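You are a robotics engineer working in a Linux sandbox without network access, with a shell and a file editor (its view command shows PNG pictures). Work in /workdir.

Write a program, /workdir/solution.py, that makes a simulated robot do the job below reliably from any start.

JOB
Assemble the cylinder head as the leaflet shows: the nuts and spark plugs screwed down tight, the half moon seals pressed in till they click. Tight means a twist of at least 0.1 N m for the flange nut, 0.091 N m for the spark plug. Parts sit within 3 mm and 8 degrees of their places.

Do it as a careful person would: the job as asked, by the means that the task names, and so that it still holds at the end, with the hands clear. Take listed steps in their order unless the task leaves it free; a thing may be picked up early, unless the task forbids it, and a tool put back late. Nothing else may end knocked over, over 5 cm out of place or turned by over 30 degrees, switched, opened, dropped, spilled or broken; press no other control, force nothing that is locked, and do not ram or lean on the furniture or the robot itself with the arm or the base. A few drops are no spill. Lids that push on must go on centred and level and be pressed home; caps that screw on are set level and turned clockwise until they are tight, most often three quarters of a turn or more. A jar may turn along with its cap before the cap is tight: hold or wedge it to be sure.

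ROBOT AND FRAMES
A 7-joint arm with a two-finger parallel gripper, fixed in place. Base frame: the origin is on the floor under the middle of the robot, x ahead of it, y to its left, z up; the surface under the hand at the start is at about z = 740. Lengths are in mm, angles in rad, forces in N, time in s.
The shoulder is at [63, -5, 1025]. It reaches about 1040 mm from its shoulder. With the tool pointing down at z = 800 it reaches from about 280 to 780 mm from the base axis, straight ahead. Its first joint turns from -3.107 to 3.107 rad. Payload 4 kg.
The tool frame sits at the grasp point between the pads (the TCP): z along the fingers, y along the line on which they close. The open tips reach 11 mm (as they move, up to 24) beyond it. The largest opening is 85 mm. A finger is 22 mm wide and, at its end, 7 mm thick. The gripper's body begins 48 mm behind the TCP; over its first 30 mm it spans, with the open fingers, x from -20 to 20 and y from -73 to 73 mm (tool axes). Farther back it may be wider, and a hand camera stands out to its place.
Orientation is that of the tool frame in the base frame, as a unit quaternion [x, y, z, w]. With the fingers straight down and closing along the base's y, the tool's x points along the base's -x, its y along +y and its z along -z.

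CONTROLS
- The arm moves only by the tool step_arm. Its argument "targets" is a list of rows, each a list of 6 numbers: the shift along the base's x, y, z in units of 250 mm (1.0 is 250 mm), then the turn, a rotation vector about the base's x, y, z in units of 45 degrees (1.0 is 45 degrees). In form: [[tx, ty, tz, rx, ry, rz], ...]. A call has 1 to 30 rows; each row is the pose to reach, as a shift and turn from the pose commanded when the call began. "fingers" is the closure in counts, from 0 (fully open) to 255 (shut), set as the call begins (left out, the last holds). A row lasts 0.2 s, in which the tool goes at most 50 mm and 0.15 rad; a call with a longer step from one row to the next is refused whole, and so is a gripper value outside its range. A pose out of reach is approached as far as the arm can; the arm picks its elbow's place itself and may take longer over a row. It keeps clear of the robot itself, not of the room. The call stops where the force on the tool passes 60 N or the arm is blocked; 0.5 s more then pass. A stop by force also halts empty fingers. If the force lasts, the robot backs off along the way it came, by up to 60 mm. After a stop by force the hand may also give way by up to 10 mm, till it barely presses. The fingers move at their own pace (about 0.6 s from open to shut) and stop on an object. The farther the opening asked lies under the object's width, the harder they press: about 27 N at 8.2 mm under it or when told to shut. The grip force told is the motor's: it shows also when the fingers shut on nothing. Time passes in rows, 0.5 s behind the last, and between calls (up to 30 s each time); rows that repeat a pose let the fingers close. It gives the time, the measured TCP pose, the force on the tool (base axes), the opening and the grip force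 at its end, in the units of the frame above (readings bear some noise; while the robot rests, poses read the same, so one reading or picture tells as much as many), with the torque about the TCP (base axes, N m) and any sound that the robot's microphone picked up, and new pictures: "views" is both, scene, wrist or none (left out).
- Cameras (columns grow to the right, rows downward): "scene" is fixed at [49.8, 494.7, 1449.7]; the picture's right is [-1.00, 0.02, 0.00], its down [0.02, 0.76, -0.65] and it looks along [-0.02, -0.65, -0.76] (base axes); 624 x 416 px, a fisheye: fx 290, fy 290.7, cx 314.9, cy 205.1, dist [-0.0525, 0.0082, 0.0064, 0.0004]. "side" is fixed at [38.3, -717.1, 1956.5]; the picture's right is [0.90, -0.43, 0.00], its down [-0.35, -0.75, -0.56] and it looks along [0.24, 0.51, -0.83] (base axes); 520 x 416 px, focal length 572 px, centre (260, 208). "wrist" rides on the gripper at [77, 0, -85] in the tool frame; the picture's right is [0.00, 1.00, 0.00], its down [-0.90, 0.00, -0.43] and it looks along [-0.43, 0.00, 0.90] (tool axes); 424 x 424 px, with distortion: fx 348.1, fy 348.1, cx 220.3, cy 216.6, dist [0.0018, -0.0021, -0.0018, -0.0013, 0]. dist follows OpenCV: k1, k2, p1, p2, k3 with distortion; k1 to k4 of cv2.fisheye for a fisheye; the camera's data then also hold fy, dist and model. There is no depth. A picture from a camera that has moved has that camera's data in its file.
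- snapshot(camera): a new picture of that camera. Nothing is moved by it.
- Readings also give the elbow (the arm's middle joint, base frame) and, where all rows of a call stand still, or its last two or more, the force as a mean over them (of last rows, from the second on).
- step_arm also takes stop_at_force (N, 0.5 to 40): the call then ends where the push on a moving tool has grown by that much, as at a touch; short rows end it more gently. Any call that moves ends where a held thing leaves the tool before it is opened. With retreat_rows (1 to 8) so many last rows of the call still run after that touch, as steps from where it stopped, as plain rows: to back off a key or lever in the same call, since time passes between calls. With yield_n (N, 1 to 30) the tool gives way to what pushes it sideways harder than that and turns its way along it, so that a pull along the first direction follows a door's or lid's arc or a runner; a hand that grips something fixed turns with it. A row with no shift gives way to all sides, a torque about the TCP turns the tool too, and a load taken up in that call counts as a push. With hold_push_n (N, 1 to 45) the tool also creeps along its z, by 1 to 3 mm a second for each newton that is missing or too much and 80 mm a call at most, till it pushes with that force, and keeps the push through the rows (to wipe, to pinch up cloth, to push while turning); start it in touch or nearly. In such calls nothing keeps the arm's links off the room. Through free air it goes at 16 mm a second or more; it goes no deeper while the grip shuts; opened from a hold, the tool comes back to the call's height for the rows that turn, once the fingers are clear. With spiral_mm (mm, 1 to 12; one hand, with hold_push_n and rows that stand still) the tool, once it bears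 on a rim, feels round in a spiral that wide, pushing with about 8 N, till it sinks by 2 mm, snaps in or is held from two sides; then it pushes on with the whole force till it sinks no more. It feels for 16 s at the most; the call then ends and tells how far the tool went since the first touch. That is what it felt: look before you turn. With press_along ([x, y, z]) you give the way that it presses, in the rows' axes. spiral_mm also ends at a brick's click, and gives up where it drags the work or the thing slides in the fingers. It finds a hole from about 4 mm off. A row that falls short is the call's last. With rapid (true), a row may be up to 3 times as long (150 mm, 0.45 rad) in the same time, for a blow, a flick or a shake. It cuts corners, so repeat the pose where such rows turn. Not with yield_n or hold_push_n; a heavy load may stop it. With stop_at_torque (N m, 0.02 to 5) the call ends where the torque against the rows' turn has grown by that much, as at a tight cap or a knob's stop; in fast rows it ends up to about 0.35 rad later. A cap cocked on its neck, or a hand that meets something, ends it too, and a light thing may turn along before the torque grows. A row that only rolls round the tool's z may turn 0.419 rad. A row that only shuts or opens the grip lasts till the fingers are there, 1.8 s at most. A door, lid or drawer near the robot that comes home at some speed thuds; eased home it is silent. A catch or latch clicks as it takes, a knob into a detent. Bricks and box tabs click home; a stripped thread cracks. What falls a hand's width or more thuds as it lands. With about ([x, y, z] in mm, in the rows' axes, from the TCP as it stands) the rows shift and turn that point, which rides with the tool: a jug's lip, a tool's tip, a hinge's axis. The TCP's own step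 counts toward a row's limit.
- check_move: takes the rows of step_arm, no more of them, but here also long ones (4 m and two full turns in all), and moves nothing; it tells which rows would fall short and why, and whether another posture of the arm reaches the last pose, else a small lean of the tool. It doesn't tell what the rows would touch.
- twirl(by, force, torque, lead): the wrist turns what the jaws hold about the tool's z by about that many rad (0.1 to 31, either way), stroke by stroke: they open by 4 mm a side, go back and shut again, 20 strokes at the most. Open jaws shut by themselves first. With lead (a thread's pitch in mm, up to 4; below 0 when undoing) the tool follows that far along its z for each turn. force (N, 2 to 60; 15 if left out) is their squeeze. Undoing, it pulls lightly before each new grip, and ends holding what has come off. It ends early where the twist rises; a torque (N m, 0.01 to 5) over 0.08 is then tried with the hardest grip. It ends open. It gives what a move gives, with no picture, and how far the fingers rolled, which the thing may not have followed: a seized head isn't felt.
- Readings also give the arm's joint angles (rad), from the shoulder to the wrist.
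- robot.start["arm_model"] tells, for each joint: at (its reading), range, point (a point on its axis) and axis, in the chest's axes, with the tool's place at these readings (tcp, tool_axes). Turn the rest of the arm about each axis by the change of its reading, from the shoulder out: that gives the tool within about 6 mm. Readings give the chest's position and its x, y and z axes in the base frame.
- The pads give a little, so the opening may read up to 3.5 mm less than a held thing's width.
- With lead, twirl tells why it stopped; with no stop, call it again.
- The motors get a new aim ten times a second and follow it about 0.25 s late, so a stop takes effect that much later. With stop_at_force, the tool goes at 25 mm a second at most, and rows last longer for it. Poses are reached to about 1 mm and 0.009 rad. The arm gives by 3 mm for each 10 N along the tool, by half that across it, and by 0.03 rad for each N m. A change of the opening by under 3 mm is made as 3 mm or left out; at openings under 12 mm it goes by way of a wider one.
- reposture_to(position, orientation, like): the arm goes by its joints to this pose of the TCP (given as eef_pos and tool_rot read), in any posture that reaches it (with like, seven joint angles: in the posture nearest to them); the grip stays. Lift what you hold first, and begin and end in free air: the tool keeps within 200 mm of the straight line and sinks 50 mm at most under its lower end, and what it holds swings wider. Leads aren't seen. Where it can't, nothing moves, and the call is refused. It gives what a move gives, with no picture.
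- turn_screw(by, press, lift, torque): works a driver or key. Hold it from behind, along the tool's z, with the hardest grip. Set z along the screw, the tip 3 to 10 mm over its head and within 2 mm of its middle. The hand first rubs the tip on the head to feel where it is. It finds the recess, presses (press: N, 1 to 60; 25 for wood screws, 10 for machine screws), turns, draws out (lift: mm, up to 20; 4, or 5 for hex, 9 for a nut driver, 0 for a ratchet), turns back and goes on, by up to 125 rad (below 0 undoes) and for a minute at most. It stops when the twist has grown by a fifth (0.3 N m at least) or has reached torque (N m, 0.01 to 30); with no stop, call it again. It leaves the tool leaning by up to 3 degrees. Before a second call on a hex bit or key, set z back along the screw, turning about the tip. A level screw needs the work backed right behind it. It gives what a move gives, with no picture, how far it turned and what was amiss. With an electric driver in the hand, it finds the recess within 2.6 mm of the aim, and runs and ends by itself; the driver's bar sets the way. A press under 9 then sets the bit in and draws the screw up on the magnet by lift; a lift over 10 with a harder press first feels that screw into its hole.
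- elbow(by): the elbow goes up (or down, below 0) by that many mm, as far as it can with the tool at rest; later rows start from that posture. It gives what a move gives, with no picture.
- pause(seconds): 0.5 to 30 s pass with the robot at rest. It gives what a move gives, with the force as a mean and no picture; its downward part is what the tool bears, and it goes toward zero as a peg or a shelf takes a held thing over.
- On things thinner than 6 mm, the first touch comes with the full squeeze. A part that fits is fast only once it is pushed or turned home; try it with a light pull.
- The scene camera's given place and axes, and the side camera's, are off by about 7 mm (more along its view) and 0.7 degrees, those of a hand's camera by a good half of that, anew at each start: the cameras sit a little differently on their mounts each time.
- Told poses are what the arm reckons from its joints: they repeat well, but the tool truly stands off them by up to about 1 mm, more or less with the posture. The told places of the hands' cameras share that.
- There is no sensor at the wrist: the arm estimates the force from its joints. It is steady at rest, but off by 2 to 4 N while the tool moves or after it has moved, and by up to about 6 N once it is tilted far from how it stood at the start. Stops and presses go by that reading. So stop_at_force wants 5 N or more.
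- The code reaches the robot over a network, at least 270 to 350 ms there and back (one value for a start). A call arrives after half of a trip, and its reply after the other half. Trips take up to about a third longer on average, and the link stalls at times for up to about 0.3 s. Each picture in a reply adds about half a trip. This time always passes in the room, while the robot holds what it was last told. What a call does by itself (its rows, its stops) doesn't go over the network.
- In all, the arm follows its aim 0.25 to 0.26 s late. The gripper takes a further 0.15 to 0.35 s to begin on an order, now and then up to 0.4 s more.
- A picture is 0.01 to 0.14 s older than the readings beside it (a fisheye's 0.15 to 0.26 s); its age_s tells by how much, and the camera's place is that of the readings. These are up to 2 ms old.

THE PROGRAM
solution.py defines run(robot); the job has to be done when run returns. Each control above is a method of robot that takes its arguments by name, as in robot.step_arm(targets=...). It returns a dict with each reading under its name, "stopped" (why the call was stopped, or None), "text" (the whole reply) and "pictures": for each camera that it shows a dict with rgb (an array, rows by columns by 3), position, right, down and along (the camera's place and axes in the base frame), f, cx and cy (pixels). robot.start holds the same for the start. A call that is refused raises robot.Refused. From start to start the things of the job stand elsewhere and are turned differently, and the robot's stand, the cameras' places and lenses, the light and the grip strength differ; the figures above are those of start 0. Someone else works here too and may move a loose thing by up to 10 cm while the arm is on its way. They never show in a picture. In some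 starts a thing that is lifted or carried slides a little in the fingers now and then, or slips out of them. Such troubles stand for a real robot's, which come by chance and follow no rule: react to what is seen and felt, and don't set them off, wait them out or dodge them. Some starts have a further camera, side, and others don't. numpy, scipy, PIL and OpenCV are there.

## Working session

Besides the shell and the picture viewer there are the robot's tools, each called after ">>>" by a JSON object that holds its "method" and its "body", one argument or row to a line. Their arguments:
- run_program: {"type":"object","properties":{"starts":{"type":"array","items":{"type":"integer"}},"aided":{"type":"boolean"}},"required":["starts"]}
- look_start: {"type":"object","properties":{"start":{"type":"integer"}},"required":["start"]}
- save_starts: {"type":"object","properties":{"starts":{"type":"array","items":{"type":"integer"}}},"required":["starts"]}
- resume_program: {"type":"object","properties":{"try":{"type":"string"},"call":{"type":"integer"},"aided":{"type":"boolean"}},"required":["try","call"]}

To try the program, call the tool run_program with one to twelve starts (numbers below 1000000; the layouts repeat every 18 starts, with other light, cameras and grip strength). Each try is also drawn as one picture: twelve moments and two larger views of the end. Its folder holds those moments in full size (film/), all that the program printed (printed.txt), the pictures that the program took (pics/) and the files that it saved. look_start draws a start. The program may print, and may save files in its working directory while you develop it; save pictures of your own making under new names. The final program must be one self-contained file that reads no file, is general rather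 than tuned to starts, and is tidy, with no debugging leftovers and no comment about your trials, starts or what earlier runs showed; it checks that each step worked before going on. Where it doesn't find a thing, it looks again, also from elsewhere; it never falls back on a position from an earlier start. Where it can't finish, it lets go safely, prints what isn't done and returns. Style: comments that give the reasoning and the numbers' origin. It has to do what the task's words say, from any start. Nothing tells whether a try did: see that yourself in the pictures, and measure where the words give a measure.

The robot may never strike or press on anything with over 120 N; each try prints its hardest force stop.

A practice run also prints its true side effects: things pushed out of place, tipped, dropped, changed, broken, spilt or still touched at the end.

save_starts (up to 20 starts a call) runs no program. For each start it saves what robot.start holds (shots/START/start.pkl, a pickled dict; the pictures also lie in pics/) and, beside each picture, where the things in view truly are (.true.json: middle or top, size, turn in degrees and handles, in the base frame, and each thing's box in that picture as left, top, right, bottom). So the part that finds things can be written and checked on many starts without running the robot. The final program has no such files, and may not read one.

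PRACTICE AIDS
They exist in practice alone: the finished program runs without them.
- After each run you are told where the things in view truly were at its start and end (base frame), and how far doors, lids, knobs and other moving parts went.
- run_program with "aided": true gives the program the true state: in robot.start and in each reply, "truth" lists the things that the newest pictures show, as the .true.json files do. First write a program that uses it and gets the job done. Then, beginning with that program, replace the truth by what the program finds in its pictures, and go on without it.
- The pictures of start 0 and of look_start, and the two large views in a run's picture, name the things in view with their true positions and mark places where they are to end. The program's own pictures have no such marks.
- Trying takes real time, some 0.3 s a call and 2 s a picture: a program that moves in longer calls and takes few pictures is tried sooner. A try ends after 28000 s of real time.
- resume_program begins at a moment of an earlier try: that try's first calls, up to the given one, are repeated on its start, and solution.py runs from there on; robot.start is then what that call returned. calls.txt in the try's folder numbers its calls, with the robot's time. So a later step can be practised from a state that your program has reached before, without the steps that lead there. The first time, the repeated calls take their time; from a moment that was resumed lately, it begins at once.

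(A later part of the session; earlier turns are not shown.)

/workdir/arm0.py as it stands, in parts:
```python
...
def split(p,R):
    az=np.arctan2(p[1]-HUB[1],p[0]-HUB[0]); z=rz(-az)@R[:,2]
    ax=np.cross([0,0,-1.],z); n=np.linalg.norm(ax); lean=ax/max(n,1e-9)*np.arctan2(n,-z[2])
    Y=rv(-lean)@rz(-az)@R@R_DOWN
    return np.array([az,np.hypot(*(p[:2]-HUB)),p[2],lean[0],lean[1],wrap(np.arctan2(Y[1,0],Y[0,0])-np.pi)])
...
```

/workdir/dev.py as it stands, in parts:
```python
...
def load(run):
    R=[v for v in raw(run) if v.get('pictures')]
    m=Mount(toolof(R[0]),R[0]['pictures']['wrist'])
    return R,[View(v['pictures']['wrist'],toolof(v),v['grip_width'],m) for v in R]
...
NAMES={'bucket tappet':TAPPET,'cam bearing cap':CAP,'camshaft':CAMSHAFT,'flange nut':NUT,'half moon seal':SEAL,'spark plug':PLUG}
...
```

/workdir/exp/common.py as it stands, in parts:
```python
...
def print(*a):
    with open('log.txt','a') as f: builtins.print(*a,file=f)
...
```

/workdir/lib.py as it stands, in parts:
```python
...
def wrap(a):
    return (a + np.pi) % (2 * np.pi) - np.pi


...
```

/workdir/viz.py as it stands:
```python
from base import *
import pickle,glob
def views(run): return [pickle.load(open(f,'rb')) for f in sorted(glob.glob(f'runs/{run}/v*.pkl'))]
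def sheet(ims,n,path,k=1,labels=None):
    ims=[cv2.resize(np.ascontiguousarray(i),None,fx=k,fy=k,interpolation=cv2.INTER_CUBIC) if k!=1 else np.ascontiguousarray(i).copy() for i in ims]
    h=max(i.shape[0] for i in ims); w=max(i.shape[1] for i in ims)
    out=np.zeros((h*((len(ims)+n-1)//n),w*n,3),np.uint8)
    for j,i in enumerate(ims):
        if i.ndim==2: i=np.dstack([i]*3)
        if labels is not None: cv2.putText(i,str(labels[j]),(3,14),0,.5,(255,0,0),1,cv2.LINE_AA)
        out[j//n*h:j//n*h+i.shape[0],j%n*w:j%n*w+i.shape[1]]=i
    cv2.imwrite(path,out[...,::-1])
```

```bash
cd /workdir && cat src/d_arm.py src/e_scene.py
```

```text
# ---------------------------------------------------------------- the arm

# Link lengths as robot.start["arm_model"] gives them.
UPPER_ARM, FOREARM, HAND = 420.8, 314.4, 309.5
SHOULDER = np.array([60.0, 0, 1025])
REACH = (262.0, 722.0)          # shoulder to wrist; the elbow's ends give 243 and 735


def posture(T):
    """Joint angles that put the tool at T with the elbow up; None if it is out of reach."""
    z = T[:3, 2]
    v = T[:3, 3] - HAND * z - SHOULDER
    d = norm(v)
    if not REACH[0] - 2 < d < REACH[1] + 2 or np.hypot(*v[:2]) < 150:
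        return None
    azimuth = np.arctan2(v[1], v[0])
    out = np.array([np.cos(azimuth), np.sin(azimuth), 0])
    left = np.array([-out[1], out[0], 0])
    elbow = np.arccos((d * d - UPPER_ARM ** 2 - FOREARM ** 2) / (2 * UPPER_ARM * FOREARM))
    rise = np.arcsin(v[2] / d) + np.arccos((UPPER_ARM ** 2 + d * d - FOREARM ** 2) / (2 * UPPER_ARM * d))
    fore = out * np.cos(rise - elbow) + Z * np.sin(rise - elbow)
    hinge, bend = unit(np.cross(fore, z)), angle(fore, z)
    twist = np.arctan2(-np.cross(left, hinge) @ fore, left @ hinge)
    spin = np.arctan2(np.cross(hinge, T[:3, 1]) @ z, -hinge @ T[:3, 1])
    return np.array([azimuth, np.pi / 2 - rise, 0, elbow, twist, bend, spin])


def strain(T):
    """How awkward a tool pose is for the arm: 0 is easy, inf is not to be used."""
    q = posture(T)
    # The joints end at 3.05 (5th, 7th) and 2.04 (6th); the wrist is singular where the 6th is 0.
    if q is None or abs(q[4]) > 1.75 or not 0.22 < q[5] < 1.93 or abs(q[6]) > 2.75:
        return np.inf
    return (0.3 * q[4] ** 2 + 0.05 * q[6] ** 2 + 2 * max(0, abs(q[6]) - 2.2)
            + 3 * max(0, 0.45 - q[5]) + 3 * max(0, q[5] - 1.75))


def to_polar(T):
    """A tool pose as the wrist's azimuth and radius, the TCP's height, the lean and the spin."""
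    wrist = T[:3, 3] - HAND * T[:3, 2] - SHOULDER
    azimuth = np.arctan2(wrist[1], wrist[0])
    R = rot(-Z * azimuth) @ T[:3, :3]
    lean = align(-Z, R[:, 2])
    x = lean.T @ R[:, 0]
    return np.array([azimuth, np.hypot(*wrist[:2]), T[2, 3], *rotvec(lean)[:2], np.arctan2(x[1], x[0])])


def from_polar(c):
    """The inverse of to_polar; the wrist is drawn in or out as far as the arm's reach asks."""
    R = rot(Z * c[0]) @ rot([c[3], c[4], 0]) @ heading(c[5] + np.pi)
    height = c[2] - HAND * R[2, 2] - SHOULDER[2]
    r = np.clip(c[1], *np.sqrt(np.maximum(np.square(REACH) - height ** 2, 0)))
    return pose(SHOULDER + [r * np.cos(c[0]), r * np.sin(c[0]), height] + HAND * R[:, 2], R)


def line_path(A, B, step=45.0, twist=0.14):
    """Poses along the straight line from A to B, within the limits of a row (50 mm, 0.15 rad)."""
    d, w = B[:3, 3] - A[:3, 3], rotvec(B[:3, :3] @ A[:3, :3].T)
    n = max(1, int(np.ceil(max(norm(d) / step, norm(w) / twist))))
    return [pose(A[:3, 3] + d * k / n, rot(w * k / n) @ A[:3, :3]) for k in range(1, n + 1)]


def polar_path(a, b):
    """Poses round the robot from a to b (polar), so the way stays in reach and the last joint in range."""
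    coarse = [from_polar(a + (b - a) * k / 12) for k in range(13)]
    need = max(max(norm(Q[:3, 3] - P[:3, 3]) / 44, norm(rotvec(Q[:3, :3] @ P[:3, :3].T)) / 0.135)
               for P, Q in zip(coarse, coarse[1:]))
    n = max(1, int(np.ceil(12 * need)))
    return [from_polar(a + (b - a) * k / n) for k in range(1, n + 1)]


def counts(width):
    """The closure to ask for an opening; the jaws are linear."""
    return int(np.clip(round(255 * (1 - width / STROKE)), 0, 255))


class Arm:
    """The robot's controls in terms of poses. Moves start from the measured pose, so nothing drifts."""

    def __init__(self, robot):
        self.robot = robot
        self.note(robot.start)

    def note(self, reply):
        self.reply = reply
        self.T = pose(reply["eef_pos"], Rotation.from_quat(reply["tool_rot"]).as_matrix())
        self.width = reply["grip_width"]
        self.force = np.array(reply["ft_force"], float)
        self.joints = np.array(reply["joint angles"], float)
        return reply

    def rows(self, path):
        return [[float(x) for x in (*(P[:3, 3] - self.T[:3, 3]) / 250,
                                    *rotvec(P[:3, :3] @ self.T[:3, :3].T) / (np.pi / 4))] for P in path]

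    def follow(self, path, rest=0, views=None, **options):
        """Runs through the poses, in as few calls as may be. False if the arm stopped or fell short."""
        path = list(path) + [path[-1]] * rest
        while path:
            path[:1] = line_path(self.T, path[0], 48, 0.147)
            part = list(itertools.takewhile(
                lambda P: norm(rotvec(P[:3, :3] @ self.T[:3, :3].T)) < 2.9, path[:30]))
            path = path[len(part):]
            if views and not path:
                options["views"] = views
            self.note(self.robot.step_arm(targets=self.rows(part), **options))
            if self.reply["stopped"] or "out of reach" in self.reply["text"]:
                return False
        return True

    def move(self, T, step=45.0, **options):
        return self.follow(line_path(self.T, T, step), **options)

    def swing_path(self, T, over):
        a, b = to_polar(self.T), to_polar(T)
        a[5] = self.joints[6] + wrap(a[5] - self.joints[6])
        q = posture(T)
        if q is not None:
            b[5] = q[6] + wrap(b[5] - q[6])
        up, down = a.copy(), b.copy()
        up[2], down[2] = max(a[2], over), max(b[2], over)
        path = []
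        for c, d in ((a, up), (up, down), (down, b)):
            if norm(c - d) > 1e-6:
                path += polar_path(c, d)
        return path or [T]
# ---------------------------------------------------------------- the bench

class Thing:
    def __init__(self, shape, T, merit=1.0):
        self.shape, self.T, self.merit = shape, T, merit

    @property
    def at(self):
        return self.T[:3, 3]

    @property
    def solid(self):
        return self.shape.body, self.T


def solids(things):
    return [thing.solid for thing in things]


def grid(centre, radius, step, heights):
    """Spots within a radius round the centre, at each height."""
    t = np.arange(-(radius // step), radius // step + 1) * step
    return np.array([(centre[0] + x, centre[1] + y, z) for x in t for y in t for z in heights
                     if np.hypot(x, y) <= radius])


def best_views(views, p, count, blockers=()):
    """The nearest views that show the point."""
    seeing = [view for view in views if view.shows(np.array([p]), blockers, 8)[0]]
    return sorted(seeing, key=lambda view: norm(view.T[:3, 3] - p))[:count]


class Plan:
    """The survey's pictures as one map of the bench from above, in cells of 4 mm."""

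    CELL, CORNER, SIZE = 4.0, np.array([-500.0, -1100.0]), (400, 550)

    def __init__(self, views):
        self.views = views
        self.cells = np.moveaxis(np.indices(self.SIZE), 0, -1) * self.CELL + self.CORNER
        wood = cv2.morphologyEx((self.layer("wood", TABLE) > 0.7).astype(np.uint8), cv2.MORPH_OPEN, np.ones((3, 3)))
        _, labels, stats, _ = cv2.connectedComponentsWithStats(wood)
        big = 1 + np.flatnonzero(stats[1:, cv2.CC_STAT_AREA] >= 0.2 * stats[1:, cv2.CC_STAT_AREA].max(initial=0))
        if not len(big):
            raise Trouble("the bench is not in sight")
        self.edges = ConvexHull(self.cells[np.isin(labels, big)]).equations      # a bench top is convex

    def layer(self, colour, z):
        """The share of the views in which each cell, taken at height z, has the colour (nan where none shows it)."""
        total, count = np.zeros(self.SIZE), np.zeros(self.SIZE)
        for view in self.views:
            uv = view.project(np.dstack([self.cells, np.full(self.SIZE, z)])).astype(np.float32)
            free = cv2.remap(1 - grow(view.silhouette([(view.fingers, view.tool)]), 8), uv, None, cv2.INTER_NEAREST)
            total += free * cv2.remap(view.colours[colour], uv, None, cv2.INTER_LINEAR)
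            count += free
        return total / np.where(count, count, np.nan)

    def inside(self, P):
        """How far each point lies within the bench's edge."""
        return -(P[..., :2] @ self.edges[:, :2].T + self.edges[:, 2]).max(-1)

    @functools.lru_cache(maxsize=32)
    def inside_picture(self, view):
        """The same for the ground at each pixel of a picture."""
        pixels = np.moveaxis(np.indices(view.rgb.shape[:2])[::-1, ::4, ::4], 0, -1) + 1.5
        return cv2.resize(self.inside(view.ground(pixels, TABLE)).astype(np.float32), tuple(view.size))

    def rectangles(self, length, width, z, count, taken=()):
        """The poses of the grey patches on the bench, taken at height z, that are most like such a rectangle."""
        grey = np.nan_to_num(self.layer("grey", z) - 0.5) * (self.inside(self.cells) > 0)
        for body, T in taken:
            spots = apply(inv(T), np.dstack([self.cells, np.full(self.SIZE, TABLE + 10)]).reshape(-1, 3))
            grey[body.gap(spots).reshape(self.SIZE) < 10] = -0.5
        yaws = np.arange(36) * np.pi / 36
        n = int((np.hypot(length, width) / 2 + 30) / self.CELL)
        x, y = (np.indices((2 * n + 1,) * 2) - n) * self.CELL
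        scores = []
        for yaw in yaws:
            out = np.maximum(abs(x * np.cos(yaw) + y * np.sin(yaw)) - length / 2,
                             abs(y * np.cos(yaw) - x * np.sin(yaw)) - width / 2)
            core, halo = out < 0, (out > 5) & (out < 30)
            scores.append(cv2.filter2D(grey, -1, core / core.sum() - 0.5 * halo / halo.sum(),
                                       borderType=cv2.BORDER_CONSTANT))
        best, turn_of = np.max(scores, 0), np.argmax(scores, 0)
        for _ in range(count):
            cell = np.unravel_index(best.argmax(), self.SIZE)
            yield pose((*self.cells[cell], TABLE), rot(Z * yaws[turn_of[cell]]))
            best[norm(self.cells - self.cells[cell], axis=2) < 70] = -1


def locate(shape, views, guesses, radius, swing, slack, spread=STANDING, blockers=()):
    """The best fit of a big thing near any of the guessed poses, within a radius and a swing either way."""
    fits = []
    for T in guesses:
        near = [view for view in views if view.shows(apply(T, shape.sharp[::5, :3]), blockers).mean() > 0.15]
        if near:
            step = 2 * slack / shape.body.radius
            turns = [rot(Z * yaw) @ T[:3, :3] for yaw in np.arange(-(swing // step), swing // step + 1) * step]
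            spots = grid(T[:3, 3], radius, 1.5 * slack, [apply(T, shape.body.points)[:, 2].min()])
            _, T = max(search(shape, near, turns, spots, slack, blockers), key=lambda found: found[0])
            fits.append(Fit(shape, T, near, spread, (8, 6, 4, 3, 2, 2), blockers))
    return max(fits, key=lambda fit: fit.match * min(fit.seen, 100), default=None)


HALF_TURN = turn(Z * np.pi)
SMALL = {"grey": (TAPPET, CAP, PLUG, SEAL), "brass": (NUT,)}    # the parts that a blob of each colour may be
FILL = {TAPPET: 0.5, CAP: 0.5, PLUG: 0.3, SEAL: 0.8, NUT: 0.6}  # metal mirrors the wood, except where it faces up
BOARDS = (PLUG_BOARD, CAM_BOARD)
SURE = 0.28                     # the least merit (edges found x colour matched) at which a part counts as seen


def in_the_way(blockers, views, centre, radius):
    """Those blockers that hide anything near the centre in one of the views."""
    P = centre + box(*[(-radius, 0, radius)] * 2, (0, radius))
    return [(body, T) for body, T in blockers
            if any(body.hides(apply(inv(T), P), apply(inv(T), view.T[:3, 3])).any() for view in views)]


class Scene:
    """What is known to be on the bench."""

    def __init__(self, plan, head):
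        self.plan, self.head = plan, head
        self.furniture, self.loose = [], []
        self.fitted = []            # (shape, pose in the head's frame)

    def assembly(self):
        return [self.head] + [Thing(shape, self.head.T @ T) for shape, T in self.fitted]

    def things(self, but=()):
        return [thing for thing in self.assembly() + self.furniture + self.loose if thing not in but]

    def find_furniture(self, views):
        """The leaflet, which faces the head, and the camshaft on its board."""
        guesses = [T if (T[:3, 3] - self.head.at) @ T[:3, 1] > 0 else T @ HALF_TURN
                   for T in self.plan.rectangles(420, 190, TABLE + 3, 2, solids(self.things()))]
        leaflet = locate(LEAFLET, views, [T @ pose(Y * -95) for T in guesses], 70, 0.2, 4,
                         blockers=solids(self.things()))
        if leaflet and leaflet.match > 0.4:
            self.furniture.append(Thing(LEAFLET, leaflet.T, leaflet.match))
        guesses = [shifted(T, Z * 41) for T in self.plan.rectangles(240, 22, TABLE + 43, 3, solids(self.things()))]
        shaft = locate(CAMSHAFT, views, guesses, 20, 0.1, 2, LEVEL, solids(self.things()))
        if shaft and shaft.match > 0.4:
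            self.loose.append(Thing(CAMSHAFT, shaft.T, shaft.match))
            self.find_board(CAM_BOARD, views, shaft.T[:3, 3], shaft.T[:3, 0], np.zeros(3))

    def find_board(self, shape, views, at, along, offset):
        """A board, from the parts in its holders: their middle is at offset on it, and they lie along its x."""
        T = pose((*at[:2], TABLE), rot(Z * np.arctan2(along[1], along[0])))
        fit = locate(shape, views, [T @ side @ pose(-offset) for side in (np.eye(4), HALF_TURN)], 6, 0.04, 1.5,
                     blockers=solids(self.things()))
        if fit:
            self.furniture.append(Thing(shape, fit.T, fit.match))

    def find_plug_board(self, views):
        """The plugs stand 70 mm apart in their block."""
        plugs = [thing for thing in self.loose if thing.shape is PLUG and thing.T[2, 2] > 0.9]
        for a, b in itertools.combinations(plugs, 2):
            if abs(norm(a.at - b.at) - 70) < 10:
                return self.find_board(PLUG_BOARD, views, (a.at + b.at) / 2, a.at - b.at, Y * -110)

    def supports(self, at, radius):
        """The heights on which a part within a radius of this point may lie."""
        boards = [thing for thing in self.furniture if thing.shape in BOARDS]
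        depth = min((board.shape.body.planes[:6] @ [*apply(inv(board.T), [*at[:2], TABLE + 4.5]), 1])[
            abs(board.shape.body.planes[:6, 2]) < 0.5].max() for board in boards) if boards else np.inf
        return [TABLE] * int(depth > -radius) + [TABLE + 9] * int(depth < radius or len(boards) < 2)

    def open_ground(self, view, but=()):
        """The pixels that neither the fingers nor a known thing cover."""
        known = [thing for thing in self.things(but) if thing.shape not in BOARDS]
        return (grow(view.silhouette(solids(known)), 4) | grow(view.silhouette([(view.fingers, view.tool)]), 6)) == 0

    def blobs(self, view):
        """The patches in a picture that could be a part and that no known thing explains: (size, colour, pixel)."""
        free, inside = self.open_ground(view), self.plan.inside_picture(view)
        square = np.ones((3, 3), np.uint8)
        # The floor is grey too, so grey only counts well within the bench's edge.
        masks = {colour: cv2.morphologyEx(cv2.morphologyEx(
            ((view.colours[colour] > 0.5) & free & (inside > margin)).astype(np.uint8),
            cv2.MORPH_CLOSE, square), cv2.MORPH_OPEN, square) for colour, margin in (("grey", 9), ("brass", -15))}
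        # What joins on to something long or red, or runs out of the picture, is not one of the parts.
        red = view.colours["red"] & free
        _, groups, spans, _ = cv2.connectedComponentsWithStats(grow(masks["grey"] | masks["brass"] | red, 2))
        for colour, mask in masks.items():
            _, labels, stats, centres = cv2.connectedComponentsWithStats(mask)
            for i in range(1, len(stats)):
                at = view.ground(centres[i], TABLE + 15)
                scale, area, group = view.scale(at), stats[i, cv2.CC_STAT_AREA], groups[labels == i][0]
                corner, span = spans[group, :2], spans[group, 2:4]
                if (area > 30 * scale ** 2 and span.max() < 170 * scale and red[groups == group].sum() < 25 * scale ** 2
                        and corner.min() > 0 and (corner + span < view.size).all() and norm(at - self.head.at) < 750):
                    yield area, colour, centres[i]

    def judge(self, shape, T, views, spread, blockers, ground, reach=(4, 3, 2, 2)):
        """A part fitted from the pose T. Its merit is the share of its edges that were found, cut down where
        its silhouette lacks its colour or where that colour goes on beyond it (over each view's open ground)."""
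        fit = Fit(shape, T, views, spread, reach, blockers)
        area = inside = around = 1e-6
        for view, free in zip(views, ground):
            mask = view.silhouette([(shape.body, fit.T)])
            halo = (grow(mask, 5 * view.scale(fit.T[:3, 3])) > grow(mask, 1)) & (self.plan.inside_picture(view) > 5)
            colour = view.colours[shape.colour] * free
            area, inside, around = area + (mask * free).sum(), inside + (colour * mask).sum(), around + colour[halo].sum()
        return Thing(shape, fit.T, fit.match * min(1, fit.seen / 30)
                     * min(1, inside / area / FILL[shape]) * inside / (inside + around))

    def identify(self, shape, views, source, uv):
        """The best fit of a part of that shape to the blob at uv in the source view."""
        at = source.ground(uv, TABLE + 15)
        everything = solids(self.things())
        views = [source] + best_views([view for view in views if view is not source], at, 2, everything[:1])
        blockers = in_the_way(everything, views, at, shape.body.radius)
        slack = 0.3 + shape.body.radius / 20
        found = []
        for tilt, period in shape.rests:
            heights = shape.body.points @ tilt[2]
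            # The blob is mostly the part's top. It lies on the bench or on a board.
            spots = np.vstack([grid(source.ground(uv, z + 0.75 * np.ptp(heights)), 0.5 * shape.body.radius,
                                    1.5 * slack, [z]) for z in self.supports(at, shape.body.radius)])
            turns = [rot(Z * yaw) @ tilt for yaw in np.arange(0, period - 0.01, 2.4 * slack / shape.body.radius)]
            found += sorted(search(shape, views, turns, spots, slack, blockers), key=lambda f: -f[0])[:2]
        found = sorted(found, key=lambda f: -f[0])[:6]
        ground = [self.open_ground(view) for view in views]
        return max((self.judge(shape, T, views, [5, 5, 3, 0.08, 0.08, 0.3], blockers, ground) for _, T in found),
                   key=lambda thing: thing.merit)

    def scan(self, views):
        """Adds the parts that these pictures show and that are not known yet."""
        new, tried = [], []
        for _, colour, uv, view in sorted(((*blob, view) for view in views for blob in self.blobs(view)),
                                          key=lambda blob: -blob[0]):
            at = view.ground(uv, TABLE + 15)
            if grow(view.silhouette(solids(new)), 3)[int(uv[1]), int(uv[0])] or sum(norm(at - p) < 12 for p in tried) > 1:
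                continue
            tried.append(at)
            best = max((self.identify(shape, views, view, uv) for shape in SMALL[colour]), key=lambda t: t.merit)
            if DEBUG: DEBUG.append((colour, at, best))
            if best.merit > SURE and all(norm(best.at - thing.at) > 11 for thing in self.loose):
                self.loose.append(best)
                new.append(best)
        return new


DEBUG = []
```

```bash
cd /workdir && cat exp/common.py exp/e2.py exp/e4.py exp/e5.py dev.py t7.py t6.py
```

```text
import pickle,builtins,os
from lib import *
np.set_printoptions(precision=2,suppress=True,linewidth=200)
def print(*a):
    with open('log.txt','a') as f: builtins.print(*a,file=f)
def show(T): return np.r_[T[:3,3],np.degrees(Rotation.from_matrix(T[:3,:3]).as_euler('xyz'))]
NAMES={'bucket tappet':TAPPET,'cam bearing cap':CAP,'camshaft':CAMSHAFT,'flange nut':NUT,'half moon seal':SEAL,'spark plug':PLUG}
STD=('clock','eef_pos','tool_rot','ft_force','ft_torque','grip_width','gripper_force','joint angles','elbow',"joints allow a turn about the tool's z of",'chest position','chest axes')
class Rig:
    def __init__(s,robot,state=None):
        s.robot=robot; s.a=Arm(robot); s.n=0
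        if state: s.mount,s.H,s.truth=pickle.load(open(f'/workdir/tmp/{state}.pkl','rb'))
        else:
            s.truth=robot.start['truth']; s.mount=Mount(s.a.T,robot.start['pictures']['wrist']); s.keep('start')
            t=[t for t in s.truth if t['name']=='cylinder head'][0]
            s.H=pose([*t['centre'][:2],740],rot(Z*rad(t['yaw'])))@pose([0,23.5,0])
    def save(s,name): pickle.dump((s.mount,s.H,s.truth),open(f'/workdir/tmp/{name}.pkl','wb'))
    def keep(s,tag):
        s.n+=1; pickle.dump(dict(s.a.reply,tag=tag),open(f'v{s.n:03d}.pkl','wb'))
    def log(s,tag):
        r=s.a.reply; extra=[l.split('; the commanded')[0] for l in r['text'].split('\n') if l.split(':')[0] not in STD]
        print(f"{tag:10s} t={r['clock']:.1f}",apply(inv(s.H),s.a.T[:3,3]+tip_reach(s.a.width)*s.a.T[:3,2]),'F',s.a.force@s.H[:3,:3],'Tz',r['ft_torque'][2],'w',s.a.width,r['gripper_force'],*extra)
    def view(s,tag=''):
        a=s.a
        if 'wrist' not in (a.reply.get('pictures') or {}): a.follow([a.T],views='wrist')
        s.keep(tag); return View(a.reply['pictures']['wrist'],a.T,a.width,s.mount)
    def lookpose(s,target,dist,yaw,pitch):
        R=heading(yaw,pitch); C=s.mount.told; return pose(np.asarray(target,float)-dist*R@C[:3,2]-R@C[:3,3],R)
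    def go(s,T,over=930,**k):
        ok=s.a.follow(s.a.swing_path(T,over),rest=1,**k)
        if not ok: s.log('go failed')
    def look(s,target,dist,yaw,pitch,over=930,tag=''):
        s.go(s.lookpose(target,dist,yaw,pitch),over,views='wrist'); return s.view(tag)
    def az(s,p): return np.arctan2(p[1],p[0]-60)
    def calibrate(s):
        H=s.H; haz=s.az(H[:3,3]); left=np.sign(H[:2,0]@[-np.sin(haz),np.cos(haz)])
        V=[s.look(apply(H,[x*left,-20,85]),290,haz+np.pi+rad(dy),rad(p),0,'cal') for x,dy,p in ((60,100,0),(70,0,-18),(-70,0,8),(-60,-100,0))]
        s.H=Fit(HEAD,H,V,STANDING,(10,7,5,3,2,2,2),calibrate=True).T; print('head',show(s.H))
    def parts(s,shape):
        return [pose(t['centre'],rot(Z*rad(t['yaw']))) for t in s.truth if NAMES.get(t['name']) is shape and t['tilt']<3]
    def inspect(s,shape,T,dist=190):
        az=s.az(T[:3,3]); V=[s.look(T[:3,3],dist,az+np.pi+d,0,900 if d<0 else 0,shape.name) for d in (-.8,.8)]
        f=Fit(shape,T,V,LEVEL); print(shape.name,show(f.T),show(inv(T)@f.T),f.seen,round(f.match,2)); return f.T
    def grip(s,w,tag=None,**k):
        s.a.note(s.robot.step_arm(targets=[[0]*6],fingers=counts(w),**k))
        if tag: s.log(tag)
    def tool(s,tip,yaw,w,pitch=0):
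        R=heading(yaw,pitch); return pose(np.asarray(tip,float)-tip_reach(w)*R[:,2],R)
    def easy(s,tip,yaws,w): return min((s.tool(tip,y,w) for y in yaws),key=strain)
    def exact(s,T):
        s.a.move(T,rest=1)
        for _ in range(2):
            if norm(s.a.T[:3,3]-T[:3,3])>.25: s.a.move(T,rest=1)
    def down(s,d,force=6,step=3,tag='down',**k):
        s.a.move(shifted(s.a.T,-Z*d),step,stop_at_force=force,**k); s.log(tag)
    def up(s,d,**k): s.a.move(shifted(s.a.T,Z*d),**k)
def yawof(T): return np.arctan2(T[1,0],T[0,0])

import sys; sys.path[:0]=['/workdir','/workdir/exp']
from common import *
def run(robot):
    a=Arm(robot); keep(a,'start')
    h=[t for t in robot.start['truth'] if t['name']=='cylinder head'][0]
    H=pose([*h['centre'][:2],740],rot(Z*rad(h['yaw']))); haz=np.degrees(np.arctan2(H[1,3],H[0,3]-60))
    az0=np.degrees(to_polar(a.T)[0]); s=1 if az0>0 else -1
    P=lambda az,r:[60+r*np.cos(rad(az)),r*np.sin(rad(az)),740]
    for az in np.array([90,54,18,-18,-54,-90])*s: look(a,P(az,370),450,az+180,-10,over=1060,tag='ring1')
    for az in haz-np.array([56,28,0,-28,-56])*s: look(a,P(az,670),440,az+180,-24,over=1060,tag='ring2')
    left=np.sign(H[:2,0]@[-np.sin(rad(haz)),np.cos(rad(haz))])
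    for x,dy,p in ((60,100,0),(70,0,-18),(-70,0,8),(-60,-100,0)):
        look(a,apply(H,[x*left*s,0,85]),290,haz+180+dy*s,p,over=0,tag='cal')

import sys; sys.path[:0]=['/workdir','/workdir/exp']
from common import *
def inhand(r,sh,g,tag,spread=[3,3,3,.05,.05,.05]):
    v=r.view(tag); f=Fit(sh,v.tool@g,[v],spread); print(' inhand',show(inv(g)@inv(v.tool)@f.T),f.seen,round(f.match,2)); return v
def seated(r,sh,T):
    v=r.view('done'); f=Fit(sh,r.H@T,[v],[.5,.5,5,.02,.02,.5],(8,5,3,2),blockers=[(HEAD.body,r.H)]); print(' seated',show(inv(r.H)@f.T),f.seen,round(f.match,2))
def run(robot):
    r=Rig(robot,'s9'); a=r.a; H=r.H; hy=yawof(H); pi=np.pi
    P=r.inspect(CAMSHAFT,r.parts(CAMSHAFT)[0],260); y=yawof(P)
    G=r.easy(apply(P,[0,0,12]),[y+pi/2,y-pi/2],6); r.go(shifted(G,Z*40),880,fingers=counts(20)); r.exact(G); r.grip(0,'grip'); g=inv(a.T)@P
    r.up(30,step=10,rest=2,views='wrist'); r.log('lift'); inhand(r,CAMSHAFT,g,'held')
    D=r.easy(apply(H,[0,0,RIM+12]),[hy+pi/2,hy-pi/2],6); r.go(shifted(D,Z*70),940); a.move(shifted(D,Z*30),20,rest=2,views='wrist'); r.log('hover'); inhand(r,CAMSHAFT,g,'hover')
    r.exact(shifted(D,Z*30)); r.down(35,9); r.view('in'); r.grip(16,'release'); r.up(60,rest=1,views='wrist'); seated(r,CAMSHAFT,pose([0,0,RIM]))
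    for i,(P,b) in enumerate(zip(r.parts(CAP)[::-1],TOWERS)):
        if i==1: break
        P=r.inspect(CAP,P); y=yawof(P)
        G=r.easy(apply(P,[0,0,-6]),[y,y+pi],68); r.go(shifted(G,Z*40),900,fingers=counts(80)); r.exact(G); r.grip(0,'grip'); g=inv(a.T)@P
        r.up(40,rest=1,views='wrist'); inhand(r,CAP,g,'held')
        D=r.easy(apply(H,[*b,RIM+3]),[hy,hy+pi],68); r.go(shifted(D,Z*60),940); a.move(shifted(D,Z*30),rest=1,views='wrist'); inhand(r,CAP,g,'hover')
        r.exact(shifted(D,Z*29)); r.log('aim'); r.down(33)
        if a.T[2,3]>D[2,3]+5: a.note(robot.step_arm(targets=[[0]*6]*3,hold_push_n=10,spiral_mm=3)); r.log('spiral')
        r.view('in'); r.grip(78,'release'); r.up(45,rest=1,views='wrist'); seated(r,CAP,pose([*b,RIM+9]))
    for i,(P,b) in enumerate(zip([r.parts(NUT)[k] for k in (0,2)],STUDS)):
        P=r.inspect(NUT,P,170); y=yawof(P)
        G=r.easy(apply(P,[0,0,-2]),y+np.arange(6)*pi/3,13); r.go(shifted(G,Z*40),900,fingers=counts(26)); r.exact(G); r.grip(0,'grip'); g=inv(a.T)@P
        r.up(40,rest=1,views='wrist'); inhand(r,NUT,g,'held')
        D=r.easy(apply(H,[*b,STUD_TOP+3.5]),[hy,hy+pi],13); r.go(shifted(D,Z*40),940); a.move(shifted(D,Z*10),rest=1,views='wrist'); inhand(r,NUT,g,'hover')
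        r.exact(shifted(D,Z*4)); r.log('aim'); r.down(14,5,2)
        if i==1: a.note(robot.step_arm(targets=[[0]*6]*3,hold_push_n=8,spiral_mm=2)); r.log('spiral')
        r.view('in')
        for k in range(3):
            a.note(robot.twirl(by=31,torque=.15,lead=1.25)); r.log('twirl'); r.view('twirled')
            if a.reply['stopped']: break
        r.up(30,rest=1,views='wrist'); seated(r,NUT,pose([*b,RIM+18+5.5]))
    P=r.inspect(SEAL,r.parts(SEAL)[1]); y=yawof(P); b=NOTCHES[0]
    G=r.easy(apply(P,[0,0,-2]),[y+pi/2,y-pi/2],15); r.go(shifted(G,Z*40),930,fingers=counts(26)); r.exact(G); r.grip(0,'grip'); g=inv(a.T)@P
    r.up(40,rest=1,views='wrist'); inhand(r,SEAL,g,'held')
    D=r.easy(apply(H,[*b,RIM-10.7]),[hy+pi/2,hy-pi/2],15); r.go(shifted(D,Z*60),940); a.move(shifted(D,Z*22),rest=1,views='wrist'); inhand(r,SEAL,g,'hover')
    r.exact(shifted(D,Z*20)); r.down(25,6); r.view('in'); r.down(10,15,2); r.view('in'); r.down(6,15,2); r.view('in'); r.grip(24,'release'); r.up(40,rest=1,views='wrist'); seated(r,SEAL,pose([*b,RIM-8.7]))
    r.grip(0); r.down(45,30,3,'press'); r.up(40,rest=1,views='wrist'); seated(r,SEAL,pose([*b,RIM-8.7]))
    P=r.inspect(PLUG,r.parts(PLUG)[0]); b=BOSSES[0]
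    G=r.easy(apply(P,[0,0,0]),[hy,hy+pi],10.6); r.go(shifted(G,Z*50),930,fingers=counts(24)); r.exact(G); r.grip(0,'grip'); g=inv(a.T)@P
    r.up(40,step=10,rest=1,views='wrist'); r.log('lift'); inhand(r,PLUG,g,'held')
    D=r.easy(apply(H,[*b,BOSS_TOP+34.5]),[hy,hy+pi],10.6); r.go(shifted(D,Z*70),970); a.move(shifted(D,Z*10),rest=1,views='wrist'); inhand(r,PLUG,g,'hover')
    r.exact(shifted(D,Z*4)); r.log('aim'); r.down(18,5,2); r.view('in')
    for k in range(3):
        a.note(robot.twirl(by=31,torque=.13,lead=1.25)); r.log('twirl'); r.view('twirled')
        if a.reply['stopped']: break
    r.up(50,rest=1,views='wrist'); seated(r,PLUG,pose([*b,BOSS_TOP+21.5]))

import sys; sys.path[:0]=['/workdir','/workdir/exp']
from common import *
def inhand(r,sh,g,tag,spread=[3,3,3,.05,.05,.05]):
    v=r.view(tag); f=Fit(sh,v.tool@g,[v],spread); print(' inhand',show(inv(g)@inv(v.tool)@f.T),f.seen,round(f.match,2)); return v
def seated(r,sh,T):
    v=r.view('done'); f=Fit(sh,r.H@T,[v],[.5,.5,5,.02,.02,.5],(8,5,3,2),blockers=[(HEAD.body,r.H)]); print(' seated',show(inv(r.H)@f.T),f.seen,round(f.match,2))
def true(r,name,T):
    L=[t for t in r.a.reply['truth'] if t['name']==name]
    if L: t=min(L,key=lambda t:norm(t['centre']-apply(r.H,T))); print('   true',apply(inv(r.H),t['centre']),t['yaw'],t['tilt'])
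def run(robot):
    r=Rig(robot,'s9'); a=r.a; r.up(60); r.calibrate(); H=r.H; hy=yawof(H); pi=np.pi
    P=r.inspect(SEAL,r.parts(SEAL)[0]); y=yawof(P); b=NOTCHES[0]
    G=r.easy(apply(P,[0,0,-2]),[y+pi/2,y-pi/2],15); r.go(shifted(G,Z*110),930,fingers=counts(26)); r.exact(G); r.grip(0,'grip'); g=inv(a.T)@P
    r.up(40,rest=1,views='wrist'); inhand(r,SEAL,g,'held')
    D=r.easy(apply(H,[*b,RIM-10.7]),[hy+pi/2,hy-pi/2],15); r.go(shifted(D,Z*60),940); a.move(shifted(D,Z*22),rest=1,views='wrist'); inhand(r,SEAL,g,'hover')
    r.exact(shifted(D,Z*20))
    for d,f in ((25,6),(8,10),(6,10),(6,10)): r.down(d,f,2); r.view('in'); true(r,'half moon seal',[*b,90])
    r.grip(24,'release'); r.up(40,rest=1,views='wrist'); seated(r,SEAL,pose([*b,RIM-8.7]))
    r.grip(0); r.down(45,30,3,'press'); r.up(40,rest=1,views='wrist'); seated(r,SEAL,pose([*b,RIM-8.7])); true(r,'half moon seal',[*b,90])
    P=r.inspect(PLUG,r.parts(PLUG)[0]); b=BOSSES[0]
    G=r.easy(apply(P,[0,0,-2]),[hy,hy+pi],10.6); r.go(shifted(G,Z*50),930,fingers=counts(24)); r.exact(G); r.grip(0,'grip'); g=inv(a.T)@P
    r.up(40,step=10,rest=1,views='wrist'); r.log('lift'); inhand(r,PLUG,g,'held')
    D=r.easy(apply(H,[*b,BOSS_TOP+32.5]),[hy,hy+pi],10.6); r.go(shifted(D,Z*70),970); a.move(shifted(D,Z*10),rest=1,views='wrist'); inhand(r,PLUG,g,'hover')
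    r.exact(shifted(D,Z*4)); r.log('aim'); r.down(18,5,2); r.view('in'); true(r,'spark plug',[*b,90])
    for k in range(5):
        a.note(robot.twirl(by=31,torque=.13,lead=1.25)); r.log('twirl'); s=a.reply['stopped']; r.view('twirled'); true(r,'spark plug',[*b,90])
        if s: break
    for t in (.13,.2,.3,.5):
        a.note(robot.twirl(by=3,torque=t,lead=1.25)); r.log(f'tq{t}'); r.view('twirled'); true(r,'spark plug',[*b,90])
    r.up(50,rest=1,views='wrist'); seated(r,PLUG,pose([*b,BOSS_TOP+21.5]))
    b=STUDS[0]; D=r.easy(apply(H,[*b,RIM+21.5]),[hy,hy+pi],13); r.go(shifted(D,Z*30),920,fingers=counts(22)); r.exact(D); r.view('nut'); true(r,'flange nut',[*b,120])
    for t in (.15,.2,.3,.5,1,2):
        a.note(robot.twirl(by=3,torque=t,lead=1.25)); r.log(f'tq{t}'); r.view('twirled'); true(r,'flange nut',[*b,120])
    r.up(50)
import pickle,glob,time
from lib import *
from viz import sheet,views as raw
np.set_printoptions(precision=2,suppress=True,linewidth=200)
def runname(s): return f'006_start{s}' if s<9 else f'007_start{s}'
def toolof(v): return pose(v['eef_pos'],Rotation.from_quat(v['tool_rot']).as_matrix())
def load(run):
    R=[v for v in raw(run) if v.get('pictures')]
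    m=Mount(toolof(R[0]),R[0]['pictures']['wrist'])
    return R,[View(v['pictures']['wrist'],toolof(v),v['grip_width'],m) for v in R]
def truths(s):
    out={}
    for f in glob.glob(f'/workdir/shots/{s}/pics/*.true.json'):
        import json; j=json.load(open(f))
        for t in (j if isinstance(j,list) else j['things']): out[(t['name'],tuple(t['centre']))]=t
    return list(out.values())
def headpose(t): return pose([*t['centre'][:2],740],rot(Z*rad(t['yaw'])))@pose([0,23.5,0])
def draw(view,things,z=2,crop=None,at=None,blockers=()):
    im=view.rgb; o=np.zeros(2)
    if crop:
        c=np.clip(view.project(things[0][1][:3,3] if at is None else at).astype(int),crop,424-crop); im=im[c[1]-crop:c[1]+crop,c[0]-crop:c[0]+crop]; o=c-crop
    im=cv2.resize(im,None,fx=z,fy=z,interpolation=cv2.INTER_CUBIC)
    for k,(sh,T) in enumerate(things):
        for u in view.outline(sh,T,blockers)[1]-o: cv2.circle(im,tuple(np.round(((u+.5)*z-.5)*16).astype(int)),13,[(255,0,0),(0,255,0),(0,128,255)][k%3],-1,cv2.LINE_AA,4)
    return im
def show(T): return np.r_[T[:3,3],np.degrees(Rotation.from_matrix(T[:3,:3]).as_euler('xyz'))]
NAMES={'bucket tappet':TAPPET,'cam bearing cap':CAP,'camshaft':CAMSHAFT,'flange nut':NUT,'half moon seal':SEAL,'spark plug':PLUG}
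def survey(s):
    m,H,tr=pickle.load(open('tmp/cal.pkl','rb'))[s]; R,V=load(runname(s)); V[0].mount.T=m
    return V,H,tr
from dev import *
import sys,lib
def one(s):
    V,H,tr=survey(s); m=V[0].mount; S=V[1:12]; m.learn_wood(S); t0=time.time()
    sc=Scene(Plan(S),Thing(HEAD,H)); sc.find_furniture(S); lib.DEBUG[:]=[0]; t1=time.time()
    sc.scan(V[1:]); sc.find_plug_board(V[1:]); pickle.dump((sc.furniture and [(t.shape.name,t.T) for t in sc.furniture],sc.plan.edges),open(f'tmp/furn{s}.pkl','wb')); o=f'{s} t={t1-t0:.0f},{time.time()-t1:.0f} '
    C=[t for t in tr if t['name']=='camshaft'][0]; C=pose(C['centre'],rot(Z*rad(C['yaw'])))
    o+=' '.join(f'{t.shape.name[:4]}{show(inv(C)@t.T)[[0,1,5]].round()}{t.merit:.2f}' for t in sc.furniture)+'\n  '
    used=set()
    for t in tr:
        sh=NAMES.get(t['name'])
        if sh in(None,CAMSHAFT): continue
        k=min(sc.loose,key=lambda k:norm(k.at-t['centre'])); d=norm(k.at-t['centre'])
        if d>12: o+=f"\n  MISS {t['name']} {t['centre']} {t['tilt']} "+str([(b.shape.name,round(b.merit,2)) for c,at,b in lib.DEBUG[1:] if norm((at-t['centre'])[:2])<25])+'\n  '; continue
        used.add(k); tilt=np.degrees(angle(k.T[:3,2],Z))
        o+=f"{sh.name.split()[-1][0]}{k.merit*100:.0f}"+(f"(!{k.shape.name})" if k.shape is not sh else '')+(f"(d{d:.0f})" if d>3 else '')+(f"(tilt{tilt:.0f}/{t['tilt']})" if abs(tilt-t['tilt'])>10 else '')+' '
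    o+=' '.join(f'\n  EXTRA {k.shape.name} {k.at.round()} {k.merit:.2f}' for k in sc.loose if k not in used and k.shape is not CAMSHAFT)
    rej=[b.merit for c,at,b in lib.DEBUG[1:] if b.merit<=SURE]
    return o+f' rej{len(rej)} max{max(rej,default=0):.2f}'
if __name__=='__main__':
    from multiprocessing import Pool
    cv2.setNumThreads(1)
    for o in Pool(2).imap(one,[int(a) for a in sys.argv[1:]] or range(18)): print(o)
from dev import *
out={}
for s in range(18):
    V,H,tr=survey(s); m=V[0].mount; cal=m.T; m.T=m.told; S=V[1:12]; m.learn_wood(S); t0=time.time()
    P=Plan(S); flip=turn(Z*np.pi)
    G=[T@F@pose([0,23.5,0]) for T in P.rectangles(316,150,TABLE+70,3) for F in (np.eye(4),flip)]
    f=locate(HEAD,S,G,30,.15,4); e=show(inv(H)@f.T)[[0,1,5]]; t1=time.time()
    m.T=cal; P=Plan(S); blk=[(HEAD.body,H)]
    G=[T@F@pose([0,-95,0]) for T in P.rectangles(420,190,TABLE+3,2,blk) for F in (np.eye(4),flip)]
    l=locate(LEAFLET,S,G,70,.2,4,blockers=blk); blk.append((LEAFLET.body,l.T)); t2=time.time()
    G=[shifted(T,Z*41) for T in P.rectangles(240,22,TABLE+43,3,blk)]
    c=locate(CAMSHAFT,S,G,20,.1,2,LEVEL,blk); C=[t for t in tr if t['name']=='camshaft'][0]
    C=pose(C['centre'],rot(Z*rad(C['yaw'])))
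    print(s,round(m.wood,2),'head',e,round(f.match,2),'leaf',show(inv(C)@l.T)[[0,1,5]].round(),round(l.match,2),l.seen,'cam',show(inv(C)@c.T)[[0,1,2,5]],round(c.match,2),np.round([t1-t0,t2-t1,time.time()-t2],1))
    out[s]=(l.T,c.T)
pickle.dump(out,open('tmp/big.pkl','wb'))
```

```bash
cd /workdir && head -c 3500 ov.txt; ls runs; ls runs/010_start9 | head -30; cat mosaic.py
```

```text
== 0 [455.6, 295.4, 1032.6] [-0.001, 1.0, 0.0, -0.001] [0.511, 0.468, -0.209, 1.302, 0.096, 1.382, 2.426] [-0.3, 0.1, 1024.8] ['scene', 'wrist', 'side'] [  49.8  494.7 1449.7] 348.1 (424, 424, 3)
    bucket tappet [404.0, 292.0, 761.0] [28.0, 28.0, 24.0] -95.0 0 [749.0, 773.0] 
    bucket tappet [406.0, 336.0, 761.0] [28.0, 28.0, 24.0] -175.0 0 [749.0, 773.0] 
    bucket tappet [451.0, 296.0, 761.0] [28.0, 28.0, 24.0] 65.0 0 [749.0, 773.0] 
    bucket tappet [475.0, 357.0, 761.0] [28.0, 28.0, 24.0] -95.0 0 [749.0, 773.0] 
    cam bearing cap [284.0, -329.0, 749.0] [18.0, 68.0, 18.0] 0.0 0 [740.0, 758.0] 
    cam bearing cap [532.0, -311.0, 758.0] [18.0, 68.0, 18.0] -112.0 0 [749.0, 767.0] 
    camshaft [450.0, -235.0, 781.0] [240.0, 57.0, 57.0] 0.0 0 [752.0, 809.0] 
    cylinder head [389.0, 34.0, 803.0] [316.0, 160.0, 126.0] 97.0 0 [740.0, 865.0] 
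    flange nut [374.0, -426.0, 745.0] [17.0, 17.0, 11.0] -72.0 0 [740.0, 751.0] 
    flange nut [456.0, -331.0, 754.0] [17.0, 17.0, 11.0] -54.0 0 [749.0, 760.0] 
    flange nut [541.0, -83.0, 745.0] [17.0, 17.0, 11.0] 86.0 0 [740.0, 751.0] 
    flange nut [577.0, -358.0, 754.0] [17.0, 17.0, 11.0] -117.0 0 [749.0, 760.0] 
    half moon seal [524.0, 219.0, 748.0] [15.0, 35.0, 18.0] -94.0 90 [740.0, 755.0] 
    half moon seal [581.0, 113.0, 749.0] [15.0, 35.0, 18.0] 129.0 0 [740.0, 758.0] 
    spark plug [329.0, 299.0, 782.0] [17.0, 18.0, 69.0] -95.0 0 [748.0, 817.0] 
    spark plug [335.0, 369.0, 782.0] [17.0, 18.0, 69.0] -95.0 0 [748.0, 817.0] 
== 1 [206.4, -314.5, 1105.9] [0.0, 1.0, 0.0, 0.0] [-1.108, 0.079, 0.035, 1.583, -0.003, 1.478, -1.997] [0.0, -0.1, 1024.7] ['scene', 'wrist', 'side'] [ 404.5 -647.4 1449.7] 348.1 (424, 424, 3)
    bucket tappet [515.0, 75.0, 761.0] [28.0, 28.0, 24.0] -90.0 0 [749.0, 773.0] 
    bucket tappet [534.0, 120.0, 761.0] [28.0, 28.0, 24.0] -21.0 0 [749.0, 773.0] 
    bucket tappet [580.0, 75.0, 761.0] [28.0, 28.0, 24.0] -90.0 0 [749.0, 773.0] 
    bucket tappet [580.0, 145.0, 761.0] [28.0, 28.0, 24.0] -90.0 0 [749.0, 773.0] 
    cam bearing cap [426.0, -555.0, 758.0] [18.0, 68.0, 18.0] 161.0 0 [749.0, 767.0] 
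    cam bearing cap [693.0, -523.0, 756.0] [18.0, 68.0, 18.0] -47.0 12 [740.0, 771.0] 
    camshaft [550.0, -435.0, 781.0] [240.0, 57.0, 57.0] 0.0 0 [752.0, 809.0] 
    cylinder head [542.0, -174.0, 803.0] [316.0, 160.0, 126.0] -71.0 0 [740.0, 865.0] 
    flange nut [386.0, -341.0, 745.0] [17.0, 17.0, 11.0] -3.0 0 [740.0, 751.0] 
    flange nut [470.0, -601.0, 747.0] [17.0, 17.0, 11.0] -14.0 96 [736.0, 759.0] 
    flange nut [505.0, -663.0, 745.0] [17.0, 17.0, 11.0] -143.0 0 [740.0, 751.0] 
    flange nut [590.0, -529.0, 754.0] [17.0, 17.0, 11.0] 135.0 0 [749.0, 760.0] 
    half moon seal [382.0, 57.0, 749.0] [15.0, 35.0, 18.0] 11.0 0 [740.0, 758.0] 
    half moon seal [634.0, 98.0, 758.0] [15.0, 35.0, 18.0] 31.0 0 [749.0, 766.0] 
    spark plug [440.0, 75.0, 782.0] [17.0, 18.0, 69.0] -90.0 0 [748.0, 817.0] 
    spark plug [440.0, 145.0, 782.0] [17.0, 18.0, 69.0] -90.0 0 [748.0, 817.0] 
== 2 [71.7, 369.4, 1093.5] [0.0, 1.0, -0.001, 0.0] [1.524, 0.138, -0.014, 1.557, 0.002, 1.449, 1.604] [0.1, -0.1, 1024.7] ['scene', 'wrist', 'side'] [  54.9  501.8 1289.6] 348.1 (424, 424, 3)
    bucket tappet [227.0, 559.0, 761.0] [28.0, 28.0, 24.0] 41.0 0 [749.0, 773.0] 
    bucket tappet [272.0, 619.0, 761.0] [28.0, 28.0, 24.0] -45.0 0 [749.0, 773.0] 
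    bucket tappet [276.0, 523.0, 761.0] [28.0, 28.0, 24.0] -45.0 0 [749.0, 773.0] 
    bucket tappet [322.0, 569.0, 761.0002_start1
003_start9
004_start9
005_start0
006_start0
006_start1
006_start2
006_start3
006_start4
006_start5
006_start6
006_start7
006_start8
007_start10
007_start11
007_start12
007_start13
007_start14
007_start15
007_start16
007_start17
007_start9
008_start9
009_start9
010_start9
calls.txt
film
film.png
log.txt
pics
printed.txt
solution.py
v001.pkl
v002.pkl
v003.pkl
v004.pkl
v005.pkl
v006.pkl
v007.pkl
v008.pkl
v009.pkl
v010.pkl
v011.pkl
v012.pkl
v013.pkl
v014.pkl
v015.pkl
v016.pkl
v017.pkl
v018.pkl
v019.pkl
v020.pkl
v021.pkl
v022.pkl
v023.pkl
from fitlib import *
import sys
def runname(s): return f'006_start{s}' if s<9 else f'007_start{s}'
def mosaic(s,z=745,k=2.0):
    V=views(runname(s))
    xs=np.arange(1000,-150,-k); ys=np.arange(950,-950,-k)
    P=np.stack([*np.meshgrid(xs,ys,indexing='ij'),np.full((len(xs),len(ys)),z)],-1)
    out=np.zeros(P.shape,np.uint8); best=np.zeros(P.shape[:2])
    for v in V[1:12]:
        c=Cam(v['pictures']['wrist']); uv=c.proj(P).astype(np.float32)
        d=P-c.c; d/=np.linalg.norm(d,axis=2,keepdims=True)
        ok=cv2.remap((~cv2.dilate(FM.astype(np.uint8),np.ones((9,9))).astype(bool)).astype(np.uint8),uv[...,0],uv[...,1],0)*(d@c.R[2]>.6)
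        w=ok*-d[...,2]; im=cv2.remap(c.rgb,uv[...,0],uv[...,1],1); m=w>best; out[m]=im[m]; best[m]=w[m]
    return out
if __name__=='__main__':
    for j in range(3):
        sheet([mosaic(s) for s in range(6*j,6*j+6)],2,f'tmp/m{j}.png',1,list(range(6*j,6*j+6)))
```

View /workdir/start0/pics/000_side.png

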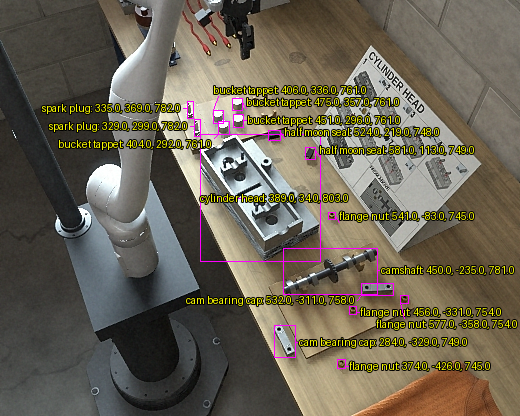

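```bash
cd /workdir && ls tmp | head -80; cat > t8.py <<'E'
from dev import *
D=pickle.load(open('tmp/cal.pkl','rb'))
for s in range(18):
    m,H,tr=D[s]; az=np.arctan2(H[1,3],H[0,3]-60); yaw=np.arctan2(H[1,0],H[0,0])
    print(s,'head r',round(np.hypot(H[0,3]-60,H[1,3])),'az',round(np.degrees(az)),'relyaw',round(np.degrees(wrap(yaw-az))),end=' | ')
    for t in tr:
        if t['name'] in NAMES:
            c=np.array(t['centre']); r=np.hypot(c[0]-60,c[1])
            if t['tilt']>3 or r>680 or r<300: print(f"{t['name'].split()[-1]} r{r:.0f} t{t['tilt']} z{c[2]:.0f}",end='; ')
    print()
E
python t8.py
```

```text
a.png
b.png
big.pkl
cal.pkl
furn0.pkl
furn1.pkl
furn10.pkl
furn11.pkl
furn12.pkl
furn13.pkl
furn14.pkl
furn15.pkl
furn16.pkl
furn17.pkl
furn2.pkl
furn3.pkl
furn4.pkl
furn5.pkl
furn6.pkl
furn7.pkl
furn8.pkl
furn9.pkl
head9.pkl
head9b.pkl
m0.png
m1.png
m2.png
s9.pkl
sc0.png
sc1.png
0 head r 306 az 6 relyaw 91 | seal r513 t90 z748; 
1 head r 531 az -18 relyaw -53 | cap r821 t12 z756; nut r749 t0 z754; nut r728 t96 z747; nut r798 t0 z745; 
2 head r 558 az 39 relyaw -122 | cap r680 t0 z749; nut r723 t0 z754; nut r737 t0 z745; seal r798 t0 z749; 
3 head r 375 az -3 relyaw -89 | seal r413 t29 z750; 
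4 head r 496 az -49 relyaw 112 | cap r413 t90 z749; nut r715 t0 z754; nut r811 t0 z745; nut r709 t0 z745; seal r716 t35 z750; 
5 head r 328 az -11 relyaw -86 | nut r711 t0 z745; plug r289 t0 z782; seal r281 t0 z749; seal r531 t180 z749; 
6 head r 557 az 37 relyaw -83 | cap r786 t9 z754; cap r748 t0 z758; nut r697 t0 z754; seal r769 t0 z749; 
7 head r 377 az -19 relyaw 115 | cap r740 t0 z758; cap r711 t0 z749; nut r711 t0 z745; seal r555 t22 z749; 
8 head r 485 az 47 relyaw -104 | cap r664 t12 z756; nut r748 t0 z754; nut r726 t0 z754; 
9 head r 407 az 3 relyaw -91 | cap r251 t0 z749; cap r685 t0 z749; seal r390 t19 z749; 
10 head r 489 az 30 relyaw -79 | cap r835 t90 z749; nut r690 t0 z754; nut r685 t0 z745; 
11 head r 512 az 45 relyaw -90 | cap r689 t0 z749; seal r492 t53 z752; 
12 head r 476 az 51 relyaw -96 | cap r576 t11 z755; seal r725 t29 z750; 
13 head r 404 az -8 relyaw -77 | nut r708 t0 z745; seal r554 t8 z749; 
14 head r 538 az 52 relyaw -85 | cap r739 t0 z749; nut r681 t0 z754; nut r407 t45 z749; 
15 head r 505 az 38 relyaw -85 | cap r618 t90 z749; cap r717 t0 z758; nut r818 t0 z745; 
16 head r 553 az 32 relyaw -76 | cap r862 t0 z749; nut r726 t0 z745; 
17 head r 383 az -28 relyaw -54 | cap r746 t0 z749; nut r734 t0 z754; plug r266 t0 z782; plug r244 t0 z782; seal r414 t90 z748; 
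```

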